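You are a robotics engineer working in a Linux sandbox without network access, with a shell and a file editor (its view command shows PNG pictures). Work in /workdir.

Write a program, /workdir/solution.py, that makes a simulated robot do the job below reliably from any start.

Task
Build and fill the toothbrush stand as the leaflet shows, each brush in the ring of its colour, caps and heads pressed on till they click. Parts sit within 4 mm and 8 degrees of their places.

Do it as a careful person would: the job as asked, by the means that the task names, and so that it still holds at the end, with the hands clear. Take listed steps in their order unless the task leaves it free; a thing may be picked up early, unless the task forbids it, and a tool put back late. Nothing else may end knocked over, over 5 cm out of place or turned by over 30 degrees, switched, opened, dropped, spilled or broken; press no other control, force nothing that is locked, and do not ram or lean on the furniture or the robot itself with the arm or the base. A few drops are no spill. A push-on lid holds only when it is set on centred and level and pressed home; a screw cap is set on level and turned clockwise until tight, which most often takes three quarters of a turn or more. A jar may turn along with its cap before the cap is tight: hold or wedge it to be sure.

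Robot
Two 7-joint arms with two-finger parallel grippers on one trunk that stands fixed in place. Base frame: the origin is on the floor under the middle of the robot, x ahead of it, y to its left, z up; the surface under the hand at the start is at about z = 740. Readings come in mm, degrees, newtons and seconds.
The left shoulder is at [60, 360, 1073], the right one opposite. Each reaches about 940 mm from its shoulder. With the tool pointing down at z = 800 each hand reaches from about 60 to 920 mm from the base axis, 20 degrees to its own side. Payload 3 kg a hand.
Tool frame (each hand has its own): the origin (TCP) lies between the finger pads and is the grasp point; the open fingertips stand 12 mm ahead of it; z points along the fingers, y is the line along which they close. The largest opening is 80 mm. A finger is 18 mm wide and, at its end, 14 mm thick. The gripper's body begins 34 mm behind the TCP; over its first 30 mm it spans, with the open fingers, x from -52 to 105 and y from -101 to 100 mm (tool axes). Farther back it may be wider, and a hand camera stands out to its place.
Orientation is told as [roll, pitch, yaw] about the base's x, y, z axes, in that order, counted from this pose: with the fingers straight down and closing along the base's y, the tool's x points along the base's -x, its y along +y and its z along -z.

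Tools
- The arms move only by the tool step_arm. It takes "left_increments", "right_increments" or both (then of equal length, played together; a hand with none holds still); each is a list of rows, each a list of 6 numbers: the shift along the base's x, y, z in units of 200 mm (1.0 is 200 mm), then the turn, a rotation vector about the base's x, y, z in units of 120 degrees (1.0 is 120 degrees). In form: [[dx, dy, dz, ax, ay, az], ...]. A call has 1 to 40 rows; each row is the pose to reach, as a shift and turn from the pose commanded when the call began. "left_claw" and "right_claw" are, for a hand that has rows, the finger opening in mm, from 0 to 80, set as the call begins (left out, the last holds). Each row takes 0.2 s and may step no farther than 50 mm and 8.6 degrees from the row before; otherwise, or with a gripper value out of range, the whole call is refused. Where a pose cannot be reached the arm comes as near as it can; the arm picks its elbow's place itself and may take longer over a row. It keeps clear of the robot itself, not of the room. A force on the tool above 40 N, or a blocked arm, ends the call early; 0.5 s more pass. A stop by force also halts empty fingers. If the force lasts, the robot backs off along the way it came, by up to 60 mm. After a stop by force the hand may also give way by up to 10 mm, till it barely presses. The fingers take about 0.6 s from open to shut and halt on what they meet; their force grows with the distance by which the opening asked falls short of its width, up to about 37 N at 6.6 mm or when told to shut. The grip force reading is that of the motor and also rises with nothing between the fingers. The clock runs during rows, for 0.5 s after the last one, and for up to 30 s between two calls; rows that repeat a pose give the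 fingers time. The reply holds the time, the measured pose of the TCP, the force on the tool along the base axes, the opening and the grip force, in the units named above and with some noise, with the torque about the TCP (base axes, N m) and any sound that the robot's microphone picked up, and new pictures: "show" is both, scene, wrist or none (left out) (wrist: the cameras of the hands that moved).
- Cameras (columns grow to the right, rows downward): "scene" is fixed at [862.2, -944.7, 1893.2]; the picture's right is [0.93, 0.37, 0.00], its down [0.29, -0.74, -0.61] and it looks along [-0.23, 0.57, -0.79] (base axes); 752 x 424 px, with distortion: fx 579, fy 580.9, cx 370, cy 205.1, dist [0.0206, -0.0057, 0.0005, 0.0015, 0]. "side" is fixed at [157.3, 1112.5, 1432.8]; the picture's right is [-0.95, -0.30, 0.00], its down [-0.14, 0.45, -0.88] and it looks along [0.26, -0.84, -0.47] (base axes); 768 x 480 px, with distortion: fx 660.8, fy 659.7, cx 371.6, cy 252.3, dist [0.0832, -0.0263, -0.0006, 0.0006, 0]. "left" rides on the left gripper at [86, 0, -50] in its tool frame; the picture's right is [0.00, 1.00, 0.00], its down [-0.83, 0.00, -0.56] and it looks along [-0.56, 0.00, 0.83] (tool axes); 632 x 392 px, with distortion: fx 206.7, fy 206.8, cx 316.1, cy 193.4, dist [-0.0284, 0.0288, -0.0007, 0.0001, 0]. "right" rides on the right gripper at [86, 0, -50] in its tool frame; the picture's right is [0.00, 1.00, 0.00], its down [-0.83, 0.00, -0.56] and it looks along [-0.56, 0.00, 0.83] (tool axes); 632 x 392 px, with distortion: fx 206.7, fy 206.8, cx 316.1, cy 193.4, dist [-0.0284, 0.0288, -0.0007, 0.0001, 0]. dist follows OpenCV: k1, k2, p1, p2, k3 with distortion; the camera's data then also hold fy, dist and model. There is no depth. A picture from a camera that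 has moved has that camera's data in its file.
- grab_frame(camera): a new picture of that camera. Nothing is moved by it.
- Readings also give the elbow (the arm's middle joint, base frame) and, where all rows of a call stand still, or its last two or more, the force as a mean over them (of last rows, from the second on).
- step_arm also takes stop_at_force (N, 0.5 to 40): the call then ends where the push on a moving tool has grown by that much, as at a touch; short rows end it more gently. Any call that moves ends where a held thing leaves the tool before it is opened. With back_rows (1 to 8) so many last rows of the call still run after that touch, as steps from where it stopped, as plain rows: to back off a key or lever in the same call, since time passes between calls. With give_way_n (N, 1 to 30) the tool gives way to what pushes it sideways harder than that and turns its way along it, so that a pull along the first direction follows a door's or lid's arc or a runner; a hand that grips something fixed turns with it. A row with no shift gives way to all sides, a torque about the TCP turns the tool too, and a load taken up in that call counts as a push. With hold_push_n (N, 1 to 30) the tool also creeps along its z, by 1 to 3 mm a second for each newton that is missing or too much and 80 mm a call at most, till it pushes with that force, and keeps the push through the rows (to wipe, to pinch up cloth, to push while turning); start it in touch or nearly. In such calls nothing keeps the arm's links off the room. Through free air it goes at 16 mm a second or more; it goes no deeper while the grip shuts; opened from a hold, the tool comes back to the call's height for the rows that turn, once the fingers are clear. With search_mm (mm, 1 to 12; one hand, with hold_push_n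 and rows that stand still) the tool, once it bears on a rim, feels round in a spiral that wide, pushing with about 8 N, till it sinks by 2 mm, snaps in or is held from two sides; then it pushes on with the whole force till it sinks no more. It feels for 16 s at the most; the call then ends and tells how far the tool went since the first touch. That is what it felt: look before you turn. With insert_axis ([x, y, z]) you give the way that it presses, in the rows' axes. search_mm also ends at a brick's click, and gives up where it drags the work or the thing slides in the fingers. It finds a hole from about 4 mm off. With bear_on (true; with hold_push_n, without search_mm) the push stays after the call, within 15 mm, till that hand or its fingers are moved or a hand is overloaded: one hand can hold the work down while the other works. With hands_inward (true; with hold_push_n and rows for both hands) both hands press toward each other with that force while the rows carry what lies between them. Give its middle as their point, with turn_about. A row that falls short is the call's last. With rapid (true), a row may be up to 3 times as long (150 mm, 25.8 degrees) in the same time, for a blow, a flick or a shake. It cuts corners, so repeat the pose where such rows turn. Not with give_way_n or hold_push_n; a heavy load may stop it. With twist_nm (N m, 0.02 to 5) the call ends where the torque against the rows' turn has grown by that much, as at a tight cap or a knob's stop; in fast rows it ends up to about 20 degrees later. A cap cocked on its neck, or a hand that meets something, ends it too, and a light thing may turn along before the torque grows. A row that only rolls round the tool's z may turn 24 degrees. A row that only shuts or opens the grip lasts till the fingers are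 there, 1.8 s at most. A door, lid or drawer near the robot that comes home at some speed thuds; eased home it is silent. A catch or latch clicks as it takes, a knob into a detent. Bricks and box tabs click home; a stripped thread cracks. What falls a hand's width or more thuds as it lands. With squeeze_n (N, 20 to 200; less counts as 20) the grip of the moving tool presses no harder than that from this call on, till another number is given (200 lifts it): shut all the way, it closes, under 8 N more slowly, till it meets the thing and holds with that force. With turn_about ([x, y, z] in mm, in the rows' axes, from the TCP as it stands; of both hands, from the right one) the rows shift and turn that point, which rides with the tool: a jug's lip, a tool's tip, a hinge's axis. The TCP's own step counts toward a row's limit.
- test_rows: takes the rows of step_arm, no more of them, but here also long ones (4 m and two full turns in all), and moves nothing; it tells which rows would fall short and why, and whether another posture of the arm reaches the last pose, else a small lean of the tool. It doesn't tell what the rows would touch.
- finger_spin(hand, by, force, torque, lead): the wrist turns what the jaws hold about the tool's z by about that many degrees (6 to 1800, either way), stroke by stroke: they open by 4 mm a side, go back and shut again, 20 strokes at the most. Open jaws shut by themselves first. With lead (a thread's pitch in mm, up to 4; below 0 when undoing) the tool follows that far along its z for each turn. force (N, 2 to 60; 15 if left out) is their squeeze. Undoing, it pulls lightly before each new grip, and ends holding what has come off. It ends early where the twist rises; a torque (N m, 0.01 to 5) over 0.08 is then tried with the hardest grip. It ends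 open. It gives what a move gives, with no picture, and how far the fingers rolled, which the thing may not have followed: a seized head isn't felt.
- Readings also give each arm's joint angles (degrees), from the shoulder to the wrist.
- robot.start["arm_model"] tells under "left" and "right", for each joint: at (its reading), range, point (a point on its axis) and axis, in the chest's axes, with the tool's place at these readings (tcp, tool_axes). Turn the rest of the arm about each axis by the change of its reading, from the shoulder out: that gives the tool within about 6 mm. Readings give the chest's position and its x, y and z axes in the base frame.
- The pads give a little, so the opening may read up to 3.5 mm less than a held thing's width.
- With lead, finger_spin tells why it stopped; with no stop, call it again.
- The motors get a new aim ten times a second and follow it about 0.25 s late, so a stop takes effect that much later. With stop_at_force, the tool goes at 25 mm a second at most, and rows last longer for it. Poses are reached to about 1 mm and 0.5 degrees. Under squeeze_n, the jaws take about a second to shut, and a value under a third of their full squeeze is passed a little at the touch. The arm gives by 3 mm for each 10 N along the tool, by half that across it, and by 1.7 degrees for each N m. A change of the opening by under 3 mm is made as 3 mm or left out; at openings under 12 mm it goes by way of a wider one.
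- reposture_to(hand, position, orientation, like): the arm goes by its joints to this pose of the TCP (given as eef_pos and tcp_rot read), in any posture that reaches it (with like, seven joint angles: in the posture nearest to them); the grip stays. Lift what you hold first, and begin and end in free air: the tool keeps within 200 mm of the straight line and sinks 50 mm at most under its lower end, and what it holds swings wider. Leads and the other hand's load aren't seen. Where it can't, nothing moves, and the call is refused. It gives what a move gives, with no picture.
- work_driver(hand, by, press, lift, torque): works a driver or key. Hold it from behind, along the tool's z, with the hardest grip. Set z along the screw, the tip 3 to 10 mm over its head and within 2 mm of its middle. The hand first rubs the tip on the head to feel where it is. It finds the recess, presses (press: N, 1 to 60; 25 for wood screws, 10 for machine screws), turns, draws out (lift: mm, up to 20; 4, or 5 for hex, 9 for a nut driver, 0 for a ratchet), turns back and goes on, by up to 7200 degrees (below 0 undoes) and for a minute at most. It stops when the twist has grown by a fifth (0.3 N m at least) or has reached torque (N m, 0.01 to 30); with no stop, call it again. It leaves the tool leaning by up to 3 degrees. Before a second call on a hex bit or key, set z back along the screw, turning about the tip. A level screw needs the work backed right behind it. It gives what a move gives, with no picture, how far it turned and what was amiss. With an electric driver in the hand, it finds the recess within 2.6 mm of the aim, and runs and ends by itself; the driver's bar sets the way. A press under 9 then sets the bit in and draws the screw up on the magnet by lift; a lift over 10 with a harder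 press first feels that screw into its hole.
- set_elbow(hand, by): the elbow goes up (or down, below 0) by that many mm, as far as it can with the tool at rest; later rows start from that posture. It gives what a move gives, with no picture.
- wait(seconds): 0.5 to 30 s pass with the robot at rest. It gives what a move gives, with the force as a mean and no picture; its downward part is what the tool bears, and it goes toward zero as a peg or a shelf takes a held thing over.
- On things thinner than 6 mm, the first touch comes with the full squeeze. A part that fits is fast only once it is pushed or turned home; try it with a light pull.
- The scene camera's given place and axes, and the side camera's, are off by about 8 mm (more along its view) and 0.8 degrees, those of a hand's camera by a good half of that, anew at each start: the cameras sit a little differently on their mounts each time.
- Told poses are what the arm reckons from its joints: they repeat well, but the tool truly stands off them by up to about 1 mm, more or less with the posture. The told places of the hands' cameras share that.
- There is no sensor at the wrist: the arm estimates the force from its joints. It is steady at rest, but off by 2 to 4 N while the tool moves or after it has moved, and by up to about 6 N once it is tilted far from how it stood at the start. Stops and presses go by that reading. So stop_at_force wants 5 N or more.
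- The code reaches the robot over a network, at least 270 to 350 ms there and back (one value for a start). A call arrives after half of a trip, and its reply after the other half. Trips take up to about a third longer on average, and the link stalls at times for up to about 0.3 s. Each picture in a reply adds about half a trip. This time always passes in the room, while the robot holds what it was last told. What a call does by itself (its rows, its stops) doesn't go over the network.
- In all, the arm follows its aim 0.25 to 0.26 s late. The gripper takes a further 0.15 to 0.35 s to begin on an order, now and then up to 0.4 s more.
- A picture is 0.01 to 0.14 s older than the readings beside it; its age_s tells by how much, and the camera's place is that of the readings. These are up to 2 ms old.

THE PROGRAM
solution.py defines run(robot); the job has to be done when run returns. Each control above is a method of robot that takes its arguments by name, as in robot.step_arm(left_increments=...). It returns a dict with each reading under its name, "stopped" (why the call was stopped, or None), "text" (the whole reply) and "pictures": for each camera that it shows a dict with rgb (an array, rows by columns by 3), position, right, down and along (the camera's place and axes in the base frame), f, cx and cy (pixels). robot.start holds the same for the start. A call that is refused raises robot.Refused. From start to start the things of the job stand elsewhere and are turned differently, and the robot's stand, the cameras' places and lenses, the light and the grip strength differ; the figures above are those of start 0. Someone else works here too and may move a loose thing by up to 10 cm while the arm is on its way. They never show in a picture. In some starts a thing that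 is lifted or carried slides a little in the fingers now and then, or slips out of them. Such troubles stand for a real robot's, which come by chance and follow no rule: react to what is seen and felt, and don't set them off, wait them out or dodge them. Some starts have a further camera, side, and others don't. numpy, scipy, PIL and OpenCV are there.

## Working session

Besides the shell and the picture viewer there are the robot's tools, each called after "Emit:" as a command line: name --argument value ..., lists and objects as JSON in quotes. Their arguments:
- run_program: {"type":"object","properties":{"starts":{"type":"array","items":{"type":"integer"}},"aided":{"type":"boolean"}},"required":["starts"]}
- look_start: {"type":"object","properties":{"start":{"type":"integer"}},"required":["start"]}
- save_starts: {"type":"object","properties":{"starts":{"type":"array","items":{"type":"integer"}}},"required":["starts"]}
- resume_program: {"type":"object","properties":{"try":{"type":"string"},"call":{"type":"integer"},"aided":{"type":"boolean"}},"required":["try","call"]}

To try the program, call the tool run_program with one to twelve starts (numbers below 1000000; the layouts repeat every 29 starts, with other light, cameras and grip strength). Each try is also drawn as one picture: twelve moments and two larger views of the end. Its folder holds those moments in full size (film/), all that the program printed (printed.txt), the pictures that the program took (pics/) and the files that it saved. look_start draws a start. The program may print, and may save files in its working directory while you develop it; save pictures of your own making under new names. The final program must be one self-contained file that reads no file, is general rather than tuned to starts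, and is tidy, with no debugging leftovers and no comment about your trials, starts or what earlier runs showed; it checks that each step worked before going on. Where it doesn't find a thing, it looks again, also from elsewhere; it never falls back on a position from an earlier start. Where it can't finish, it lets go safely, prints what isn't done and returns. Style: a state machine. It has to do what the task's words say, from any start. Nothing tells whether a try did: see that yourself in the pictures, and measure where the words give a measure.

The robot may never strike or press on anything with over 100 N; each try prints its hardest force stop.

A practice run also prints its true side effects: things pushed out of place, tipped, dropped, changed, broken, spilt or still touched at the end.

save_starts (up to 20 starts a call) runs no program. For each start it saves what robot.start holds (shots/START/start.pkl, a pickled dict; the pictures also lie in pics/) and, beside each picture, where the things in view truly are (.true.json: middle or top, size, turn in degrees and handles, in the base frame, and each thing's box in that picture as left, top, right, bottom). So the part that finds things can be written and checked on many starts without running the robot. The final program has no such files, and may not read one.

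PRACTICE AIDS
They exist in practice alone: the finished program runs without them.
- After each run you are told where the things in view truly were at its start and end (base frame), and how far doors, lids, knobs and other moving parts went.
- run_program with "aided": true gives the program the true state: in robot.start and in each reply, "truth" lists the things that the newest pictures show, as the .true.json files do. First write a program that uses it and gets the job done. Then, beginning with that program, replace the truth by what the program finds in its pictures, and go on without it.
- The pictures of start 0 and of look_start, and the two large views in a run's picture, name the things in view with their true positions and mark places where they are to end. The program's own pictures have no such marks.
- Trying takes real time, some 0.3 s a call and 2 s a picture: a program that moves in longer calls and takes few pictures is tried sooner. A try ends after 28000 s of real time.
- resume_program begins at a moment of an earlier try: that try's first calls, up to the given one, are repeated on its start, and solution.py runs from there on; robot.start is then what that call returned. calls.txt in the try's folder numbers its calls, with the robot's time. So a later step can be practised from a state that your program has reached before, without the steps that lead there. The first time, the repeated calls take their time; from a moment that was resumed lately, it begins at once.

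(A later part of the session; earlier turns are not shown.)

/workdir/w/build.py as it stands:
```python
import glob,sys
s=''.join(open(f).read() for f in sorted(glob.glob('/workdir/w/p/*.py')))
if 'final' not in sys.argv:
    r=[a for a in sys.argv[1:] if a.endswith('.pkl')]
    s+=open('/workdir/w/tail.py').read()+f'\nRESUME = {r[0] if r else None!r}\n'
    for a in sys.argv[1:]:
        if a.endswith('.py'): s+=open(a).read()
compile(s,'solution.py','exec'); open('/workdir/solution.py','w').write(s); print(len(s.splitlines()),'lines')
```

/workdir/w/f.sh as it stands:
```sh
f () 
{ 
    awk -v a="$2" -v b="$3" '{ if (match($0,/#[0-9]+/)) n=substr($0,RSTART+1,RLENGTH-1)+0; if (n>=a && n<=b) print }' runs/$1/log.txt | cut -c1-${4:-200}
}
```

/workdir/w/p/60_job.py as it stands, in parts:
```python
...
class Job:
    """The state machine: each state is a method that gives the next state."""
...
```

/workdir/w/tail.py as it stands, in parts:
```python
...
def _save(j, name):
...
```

Emit:
run_program --starts '[440,441,442,443,444,445]' --aided true

```text
start 440: the program ran to its end; ended at 1788 s after 560 calls; force stops 0; side effects: none; picture: runs/035_start440/film.png
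truly, at the start (base frame, mm): bamboo base middle [649.0, 53.0, 753.0], turned 45.0 degrees; side board middle [496.0, 327.0, 784.0], turned -106.0 degrees; rinsing cup middle [442.0, -12.0, 775.0], turned -119.0 degrees; side board middle [479.0, 269.0, 784.0], turned -106.0 degrees; rinsing cup middle [476.0, 447.0, 775.0], turned 35.0 degrees; brush shelf middle [689.0, 385.0, 762.0], turned -98.0 degrees; pink brush handle middle [731.0, -297.0, 810.0], turned -91.0 degrees; green brush handle middle [732.0, -197.0, 810.0], turned -91.0 degrees; blue brush handle middle [731.0, -347.0, 810.0], turned -91.0 degrees; orange brush handle middle [732.0, -247.0, 810.0], turned -91.0 degrees; toothpaste dispenser middle [591.0, -266.0, 789.0], turned -107.0 degrees; sand timer middle [559.0, -322.0, 774.0], turned -25.0 degrees; pin cap middle [762.0, 295.0, 747.0], turned -10.0 degrees; pin cap middle [594.0, 437.0, 747.0], turned 116.0 degrees; pink brush head middle [681.0, -246.0, 778.0], turned -91.0 degrees; green brush head middle [680.0, -346.0, 778.0], turned -91.0 degrees
truly, at the end (base frame, mm): bamboo base middle [649.0, 53.0, 753.0], turned 45.0 degrees; side board middle [707.0, 168.0, 787.0], turned 45.0 degrees; rinsing cup middle [442.0, -12.0, 775.0], turned -119.0 degrees; side board middle [535.0, -5.0, 787.0], turned -134.0 degrees; rinsing cup middle [476.0, 447.0, 775.0], turned 35.0 degrees; brush shelf middle [621.0, 82.0, 811.0], turned 45.0 degrees; pink brush handle middle [731.0, -297.0, 810.0], turned -91.0 degrees; green brush handle middle [732.0, -197.0, 810.0], turned -91.0 degrees; blue brush handle middle [731.0, -347.0, 810.0], turned -91.0 degrees; orange brush handle middle [732.0, -247.0, 810.0], turned -91.0 degrees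; toothpaste dispenser middle [591.0, -266.0, 789.0], turned -107.0 degrees; sand timer middle [559.0, -322.0, 774.0], turned -25.0 degrees; pin cap middle [535.0, -5.0, 823.0], turned -4.0 degrees; pin cap middle [492.0, -166.0, 747.0], turned -149.0 degrees; pink brush head middle [681.0, -246.0, 778.0], turned -91.0 degrees; green brush head middle [680.0, -346.0, 778.0], turned -91.0 degrees
DROP #63 board; slipped #64 board ; find #66 board board [526.1; plan #81 board ; plan #103 board ; DROP #166 cap; slipped #167 cap ; find #169 cap cap [630.4 3; plan #183 cap ; plan #205 cap ; plan #226 cap ; plan #248 cap ; plan #267 cap ; plan #288 cap ; plan #307 cap ; plan #327 cap ; plan #347 cap ; plan #367 cap ; plan #389 cap ; plan #409 cap ; plan #430 cap ; plan #453 cap ; plan #474 cap ; plan #495 cap ; plan #518 cap ; plan #538 cap ; plan #558 cap ; give_up #558 cap ; Not done: cap, pink handle, green handle, blue handle, orange handle, pink head, green head, blue head, orange head, timer, dispenser, cup, cup.
| placed 4 calls 560 cpu 3927

start 441: the program ran to its end; ended at 2256 s after 828 calls; force stops 1, the hardest at 46 N; side effects: none; picture: runs/035_start441/film.png
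truly, at the start (base frame, mm): bamboo base middle [615.0, -74.0, 753.0], turned -161.0 degrees; side board middle [552.0, 237.0, 784.0], turned -74.0 degrees; rinsing cup middle [467.0, 262.0, 775.0], turned 82.0 degrees; side board middle [569.0, 179.0, 784.0], turned -74.0 degrees; rinsing cup middle [597.0, 339.0, 775.0], turned -116.0 degrees; brush shelf middle [713.0, 359.0, 762.0], turned -89.0 degrees; pink brush handle middle [721.0, -380.0, 810.0], turned -94.0 degrees; green brush handle middle [728.0, -281.0, 810.0], turned -94.0 degrees; blue brush handle middle [717.0, -430.0, 810.0], turned -94.0 degrees; orange brush handle middle [725.0, -330.0, 810.0], turned -94.0 degrees; toothpaste dispenser middle [588.0, -330.0, 789.0], turned -150.0 degrees; sand timer middle [426.0, -103.0, 774.0], turned 71.0 degrees; pin cap middle [640.0, 126.0, 747.0], turned 86.0 degrees; pin cap middle [520.0, 497.0, 747.0], turned -87.0 degrees; pink brush head middle [674.0, -327.0, 778.0], turned -94.0 degrees; green brush head middle [667.0, -427.0, 778.0], turned -94.0 degrees
truly, at the end (base frame, mm): bamboo base middle [615.0, -74.0, 753.0], turned -161.0 degrees; side board middle [513.0, -152.0, 787.0], turned -161.0 degrees; rinsing cup middle [513.0, -72.0, 793.0], turned -156.0 degrees; side board middle [743.0, -73.0, 787.0], turned -161.0 degrees; rinsing cup middle [694.0, -9.0, 793.0], turned -87.0 degrees; brush shelf middle [628.0, -112.0, 811.0], turned -161.0 degrees; pink brush handle middle [702.0, -86.0, 812.0], turned -161.0 degrees; green brush handle middle [652.0, -103.0, 812.0], turned -161.0 degrees; blue brush handle middle [604.0, -121.0, 812.0], turned -161.0 degrees; orange brush handle middle [554.0, -138.0, 812.0], turned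 -161.0 degrees; toothpaste dispenser middle [629.0, -31.0, 797.0], turned -151.0 degrees; sand timer middle [576.0, -50.0, 782.0], turned 109.0 degrees; pin cap middle [743.0, -73.0, 823.0], turned 85.0 degrees; pin cap middle [513.0, -152.0, 823.0], turned -157.0 degrees; pink brush head middle [702.0, -85.0, 892.0], turned -160.0 degrees; green brush head middle [652.0, -102.0, 892.0], turned -156.0 degrees
DROP #60 board; slipped #61 board ; find #63 board board [542.6; plan #79 board ; plan #103 board ; plan #128 board ; plan #152 board ; plan #176 board ; DROP #202 shelf; slipped #203 shelf ; find #205 shelf shelf [675.2; plan #220 shelf ; plan #234 shelf ; missed #249 shelf height 20.2 ; missed #255 shelf height 19.6 ; missed #273 cap height 9.5 e; DROP #293 cap; slipped #294 cap ; find #296 cap cap [517.7 3; plan #313 cap ; find #324 cap cap [583.7 5; plan #336 cap ; find #338 cap cap [590.4 3; plan #354 cap ; shift #363 cap; find #374 cap cap [ 513.3 ; plan #389 cap ; find #392 cap cap [ 521.7 ; plan #407 cap ; find #416 cap cap [ 512.6 ; plan #431 cap ; plan #447 cap ; DROP #564 green head; slipped #565 head ; find #567 head green head [; plan #582 head ; slipped #590 head ; find #592 head green head [; plan #615 head ; plan #642 head ; find #741 cup cup [596.6 3; plan #756 cup ; shift #767 cup; DROP #785 cup; slipped #786 cup ; find #788 cup cup [478.3 1; plan #800 cup ; The stand is built and filled.
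| placed 17 calls 828 cpu 425

start 442: the program ran to its end; ended at 2004 s after 716 calls; force stops 0; side effects: none; picture: runs/035_start442/film.png
truly, at the start (base frame, mm): bamboo base middle [808.0, -97.0, 753.0], turned -84.0 degrees; side board middle [667.0, 252.0, 784.0], turned -95.0 degrees; rinsing cup middle [582.0, 25.0, 775.0], turned 85.0 degrees; side board middle [662.0, 192.0, 784.0], turned -95.0 degrees; rinsing cup middle [550.0, 194.0, 775.0], turned 67.0 degrees; brush shelf middle [870.0, 286.0, 762.0], turned -93.0 degrees; pink brush handle middle [768.0, -428.0, 810.0], turned -94.0 degrees; green brush handle middle [776.0, -328.0, 810.0], turned -94.0 degrees; blue brush handle middle [765.0, -478.0, 810.0], turned -94.0 degrees; orange brush handle middle [772.0, -378.0, 810.0], turned -94.0 degrees; toothpaste dispenser middle [538.0, -205.0, 789.0], turned 115.0 degrees; sand timer middle [650.0, 3.0, 774.0], turned 136.0 degrees; pin cap middle [704.0, 81.0, 747.0], turned -28.0 degrees; pin cap middle [668.0, 388.0, 747.0], turned -32.0 degrees; pink brush head middle [722.0, -374.0, 778.0], turned -94.0 degrees; green brush head middle [715.0, -474.0, 778.0], turned -94.0 degrees
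truly, at the end (base frame, mm): bamboo base middle [767.0, -96.0, 753.0], turned -83.0 degrees; side board middle [792.0, 30.0, 787.0], turned -82.0 degrees; rinsing cup middle [743.0, -196.0, 793.0], turned -166.0 degrees; side board middle [822.0, -212.0, 787.0], turned 97.0 degrees; rinsing cup middle [720.0, -5.0, 793.0], turned 143.0 degrees; brush shelf middle [807.0, -90.0, 811.0], turned -83.0 degrees; pink brush handle middle [798.0, -13.0, 812.0], turned -83.0 degrees; green brush handle middle [804.0, -64.0, 812.0], turned -82.0 degrees; blue brush handle middle [810.0, -116.0, 812.0], turned -83.0 degrees; orange brush handle middle [816.0, -167.0, 812.0], turned -83.0 degrees; toothpaste dispenser middle [728.0, -73.0, 797.0], turned 110.0 degrees; sand timer middle [734.0, -129.0, 782.0], turned 138.0 degrees; pin cap middle [822.0, -212.0, 823.0], turned 5.0 degrees; pin cap middle [792.0, 30.0, 823.0], turned -94.0 degrees; pink brush head middle [796.0, -13.0, 892.0], turned -84.0 degrees; green brush head middle [803.0, -64.0, 892.0], turned -84.0 degrees
find #39 None base [809.2 ; DROP #55 board; slipped #56 board ; find #58 board board [686.4; plan #72 board ; find #75 board cap [704.5  ; plan #89 board ; plan #127 board ; plan #150 board ; plan #181 shelf ; back_off #208 cap ; plan #210 cap ; plan #241 cap ; DROP #299 blue handle; slipped #300 handle ; find #302 handle blue handle ; plan #316 handle ; plan #343 handle ; plan #364 handle ; plan #386 handle ; DROP #482 orange head; slipped #483 head ; find #485 head orange head ; plan #499 head ; find #505 head orange head ; plan #520 head ; plan #544 head ; shift #571 timer; DROP #587 dispenser; slipped #588 dispenser ; find #590 dispenser dispenser [ ; plan #605 dispenser ; DROP #630 cup; slipped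 #631 cup ; find #633 cup cup [701.2  ; plan #648 cup ; plan #689 cup ; The stand is built and filled.
| placed 17 calls 716 cpu 421

start 443: the program ran to its end; ended at 312 s after 109 calls; force stops 0; side effects: none; picture: runs/035_start443/film.png
truly, at the start (base frame, mm): bamboo base middle [627.0, -29.0, 753.0], turned -79.0 degrees; side board middle [639.0, 238.0, 784.0], turned -90.0 degrees; rinsing cup middle [620.0, 341.0, 775.0], turned 160.0 degrees; side board middle [639.0, 178.0, 784.0], turned -90.0 degrees; rinsing cup middle [504.0, 389.0, 775.0], turned 153.0 degrees; brush shelf middle [738.0, 311.0, 762.0], turned -88.0 degrees; pink brush handle middle [685.0, -362.0, 810.0], turned -91.0 degrees; green brush handle middle [686.0, -262.0, 810.0], turned -91.0 degrees; blue brush handle middle [685.0, -412.0, 810.0], turned -91.0 degrees; orange brush handle middle [686.0, -312.0, 810.0], turned -91.0 degrees; toothpaste dispenser middle [472.0, -92.0, 789.0], turned -21.0 degrees; sand timer middle [719.0, -559.0, 774.0], turned -91.0 degrees; pin cap middle [500.0, 238.0, 747.0], turned 22.0 degrees; pin cap middle [449.0, 247.0, 747.0], turned 84.0 degrees; pink brush head middle [635.0, -311.0, 778.0], turned -91.0 degrees; green brush head middle [634.0, -411.0, 778.0], turned -91.0 degrees
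truly, at the end (base frame, mm): bamboo base middle [627.0, -29.0, 753.0], turned -79.0 degrees; side board middle [690.0, -141.0, 787.0], turned -79.0 degrees; rinsing cup middle [480.0, 5.0, 775.0], turned 164.0 degrees; side board middle [643.0, 99.0, 787.0], turned -79.0 degrees; rinsing cup middle [504.0, 389.0, 775.0], turned 153.0 degrees; brush shelf middle [717.0, 187.0, 755.0], turned -76.0 degrees; pink brush handle middle [685.0, -362.0, 810.0], turned -91.0 degrees; green brush handle middle [686.0, -262.0, 810.0], turned -91.0 degrees; blue brush handle middle [685.0, -412.0, 810.0], turned -91.0 degrees; orange brush handle middle [686.0, -312.0, 810.0], turned -91.0 degrees; toothpaste dispenser middle [472.0, -92.0, 789.0], turned -21.0 degrees; sand timer middle [719.0, -559.0, 774.0], turned -91.0 degrees; pin cap middle [500.0, 238.0, 747.0], turned 22.0 degrees; pin cap middle [449.0, 247.0, 747.0], turned 84.0 degrees; pink brush head middle [635.0, -311.0, 778.0], turned -91.0 degrees; green brush head middle [634.0, -411.0, 778.0], turned -91.0 degrees
DROP #74 shelf; slipped #75 shelf ; find #77 shelf shelf [710.8; plan #91 shelf ; plan #106 shelf ; plan #108 shelf ; give_up #108 shelf ; Not done: shelf, cap, cap, pink handle, green handle, blue handle, orange handle, pink head, green head, blue head, orange head, timer, dispenser, cup, cup.
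| placed 2 calls 109 cpu 62

start 444: the program ran to its end; ended at 2532 s after 876 calls; force stops 0; side effects: tb timer on the floor; picture: runs/035_start444/film.png
truly, at the start (base frame, mm): bamboo base middle [521.0, -140.0, 753.0], turned -33.0 degrees; side board middle [454.0, 171.0, 784.0], turned -121.0 degrees; rinsing cup middle [437.0, 260.0, 775.0], turned 94.0 degrees; side board middle [423.0, 119.0, 784.0], turned -121.0 degrees; rinsing cup middle [442.0, 368.0, 775.0], turned -170.0 degrees; brush shelf middle [610.0, 185.0, 762.0], turned -93.0 degrees; pink brush handle middle [646.0, -424.0, 810.0], turned -78.0 degrees; green brush handle middle [625.0, -326.0, 810.0], turned -78.0 degrees; blue brush handle middle [656.0, -473.0, 810.0], turned -78.0 degrees; orange brush handle middle [635.0, -375.0, 810.0], turned -78.0 degrees; toothpaste dispenser middle [395.0, -329.0, 789.0], turned -177.0 degrees; sand timer middle [561.0, -549.0, 774.0], turned -150.0 degrees; pin cap middle [794.0, 87.0, 747.0], turned 70.0 degrees; pin cap middle [385.0, 37.0, 747.0], turned 109.0 degrees; pink brush head middle [586.0, -386.0, 778.0], turned -78.0 degrees; green brush head middle [607.0, -484.0, 778.0], turned -78.0 degrees
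truly, at the end (base frame, mm): bamboo base middle [521.0, -140.0, 753.0], turned -33.0 degrees; side board middle [645.0, -173.0, 787.0], turned 147.0 degrees; rinsing cup middle [437.0, 260.0, 775.0], turned 94.0 degrees; side board middle [440.0, -40.0, 787.0], turned -33.0 degrees; rinsing cup middle [442.0, 368.0, 775.0], turned -170.0 degrees; brush shelf middle [543.0, -107.0, 811.0], turned -33.0 degrees; pink brush handle middle [477.0, -65.0, 812.0], turned -33.0 degrees; green brush handle middle [520.0, -93.0, 812.0], turned -33.0 degrees; blue brush handle middle [564.0, -121.0, 812.0], turned -33.0 degrees; orange brush handle middle [608.0, -149.0, 812.0], turned -33.0 degrees; toothpaste dispenser middle [395.0, -329.0, 789.0], turned -177.0 degrees; sand timer middle [-22.0, -1522.0, 12.0], turned -37.0 degrees; pin cap middle [645.0, -173.0, 823.0], turned 69.0 degrees; pin cap middle [440.0, -40.0, 823.0], turned 116.0 degrees; pink brush head middle [477.0, -66.0, 892.0], turned -33.0 degrees; green brush head middle [519.0, -94.0, 892.0], turned -32.0 degrees
slipped #58 board ; find #60 board board [464.3; plan #75 board ; slipped #101 shelf ; find #103 shelf shelf [585.3; plan #118 shelf ; DROP #197 green handle; slipped #198 handle ; find #200 handle green handle; plan #214 handle ; plan #239 handle ; DROP #314 green head; slipped #315 head ; find #317 head green head [; plan #332 head ; plan #357 head ; plan #379 head ; DROP #444 timer; slipped #445 timer ; find #447 timer timer [ 557.; scan #453 timer ; find #468 timer timer [ 557.; scan #474 timer ; find #493 timer timer [ 557.; scan #500 timer ; find #517 timer timer [ 557.; scan #524 timer ; find #541 timer timer [ 557.; scan #547 timer ; find #562 timer timer [ 557.; scan #568 timer ; find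 #585 timer timer [ 557.; scan #591 timer ; find #608 timer timer [ 557.; scan #615 timer ; find #632 timer timer [ 557.; scan #638 timer ; find #652 timer timer [ 557.; scan #658 timer ; find #674 timer timer [ 557.; scan #680 timer ; find #695 timer timer [ 557.; scan #702 timer ; find #720 timer timer [ 557.; scan #726 timer ; find #741 timer timer [ 557.; scan #747 timer ; find #764 timer timer [ 557.; scan #770 timer ; find #785 timer timer [ 557.; scan #792 timer ; find #810 timer timer [ 557.; scan #817 timer ; find #832 timer timer [ 557.; scan #839 timer ; find #854 timer timer [ 557.; scan #860 timer ; find #875 timer timer [ 557.; give_up #875 timer ; Not done: timer, dispenser, cup, cup.
| placed 13 calls 876 cpu 476

start 445: the program ran to its end; ended at 1342 s after 512 calls; force stops 0; side effects: tb cap0 on the floor; picture: runs/035_start445/film.png
truly, at the start (base frame, mm): bamboo base middle [548.0, -186.0, 753.0], turned -131.0 degrees; side board middle [505.0, 153.0, 784.0], turned -64.0 degrees; rinsing cup middle [395.0, 107.0, 775.0], turned 35.0 degrees; side board middle [531.0, 99.0, 784.0], turned -64.0 degrees; rinsing cup middle [384.0, 198.0, 775.0], turned -147.0 degrees; brush shelf middle [662.0, 148.0, 762.0], turned -86.0 degrees; pink brush handle middle [655.0, -487.0, 810.0], turned -91.0 degrees; green brush handle middle [657.0, -387.0, 810.0], turned -91.0 degrees; blue brush handle middle [654.0, -537.0, 810.0], turned -91.0 degrees; orange brush handle middle [656.0, -437.0, 810.0], turned -91.0 degrees; toothpaste dispenser middle [740.0, -645.0, 789.0], turned 37.0 degrees; sand timer middle [434.0, -444.0, 774.0], turned 134.0 degrees; pin cap middle [416.0, 325.0, 747.0], turned 57.0 degrees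; pin cap middle [558.0, 299.0, 747.0], turned -49.0 degrees; pink brush head middle [606.0, -436.0, 778.0], turned -91.0 degrees; green brush head middle [604.0, -536.0, 778.0], turned -91.0 degrees
truly, at the end (base frame, mm): 
DROP #84 shelf; slipped #85 shelf ; find #87 shelf shelf [ 602.; plan #105 shelf ; DROP #149 cap; slipped #150 cap ; find #152 cap cap [424.4 2; scan #168 cap ; find #182 cap cap [389.6  ; find #196 cap cap [424.4 2; find #212 cap cap [403.1 1; plan #229 cap ; find #233 cap cap [386.6 1; plan #249 cap ; find #264 cap cap [369.8 1; find #280 cap cap [369.8 1; find #298 cap cap [434.3 -; scan #314 cap ; find #330 cap cap [410.4 2; find #344 cap cap [369.8 1; find #360 cap cap [431.8 -; scan #380 cap ; find #396 cap cap [357.4 1; find #410 cap cap [369.8 1; find #427 cap cap [432.5 -; plan #448 cap ; find #458 cap cap [385.5 2; find #475 cap cap [441.4 -; scan #492 cap ; find #511 cap cap [410.1 2; give_up #511 cap ; Not done: cap, pink handle, green handle, blue handle, orange handle, pink head, green head, blue head, orange head, timer, dispenser, cup, cup.
| placed 4 calls 512 cpu 220
```

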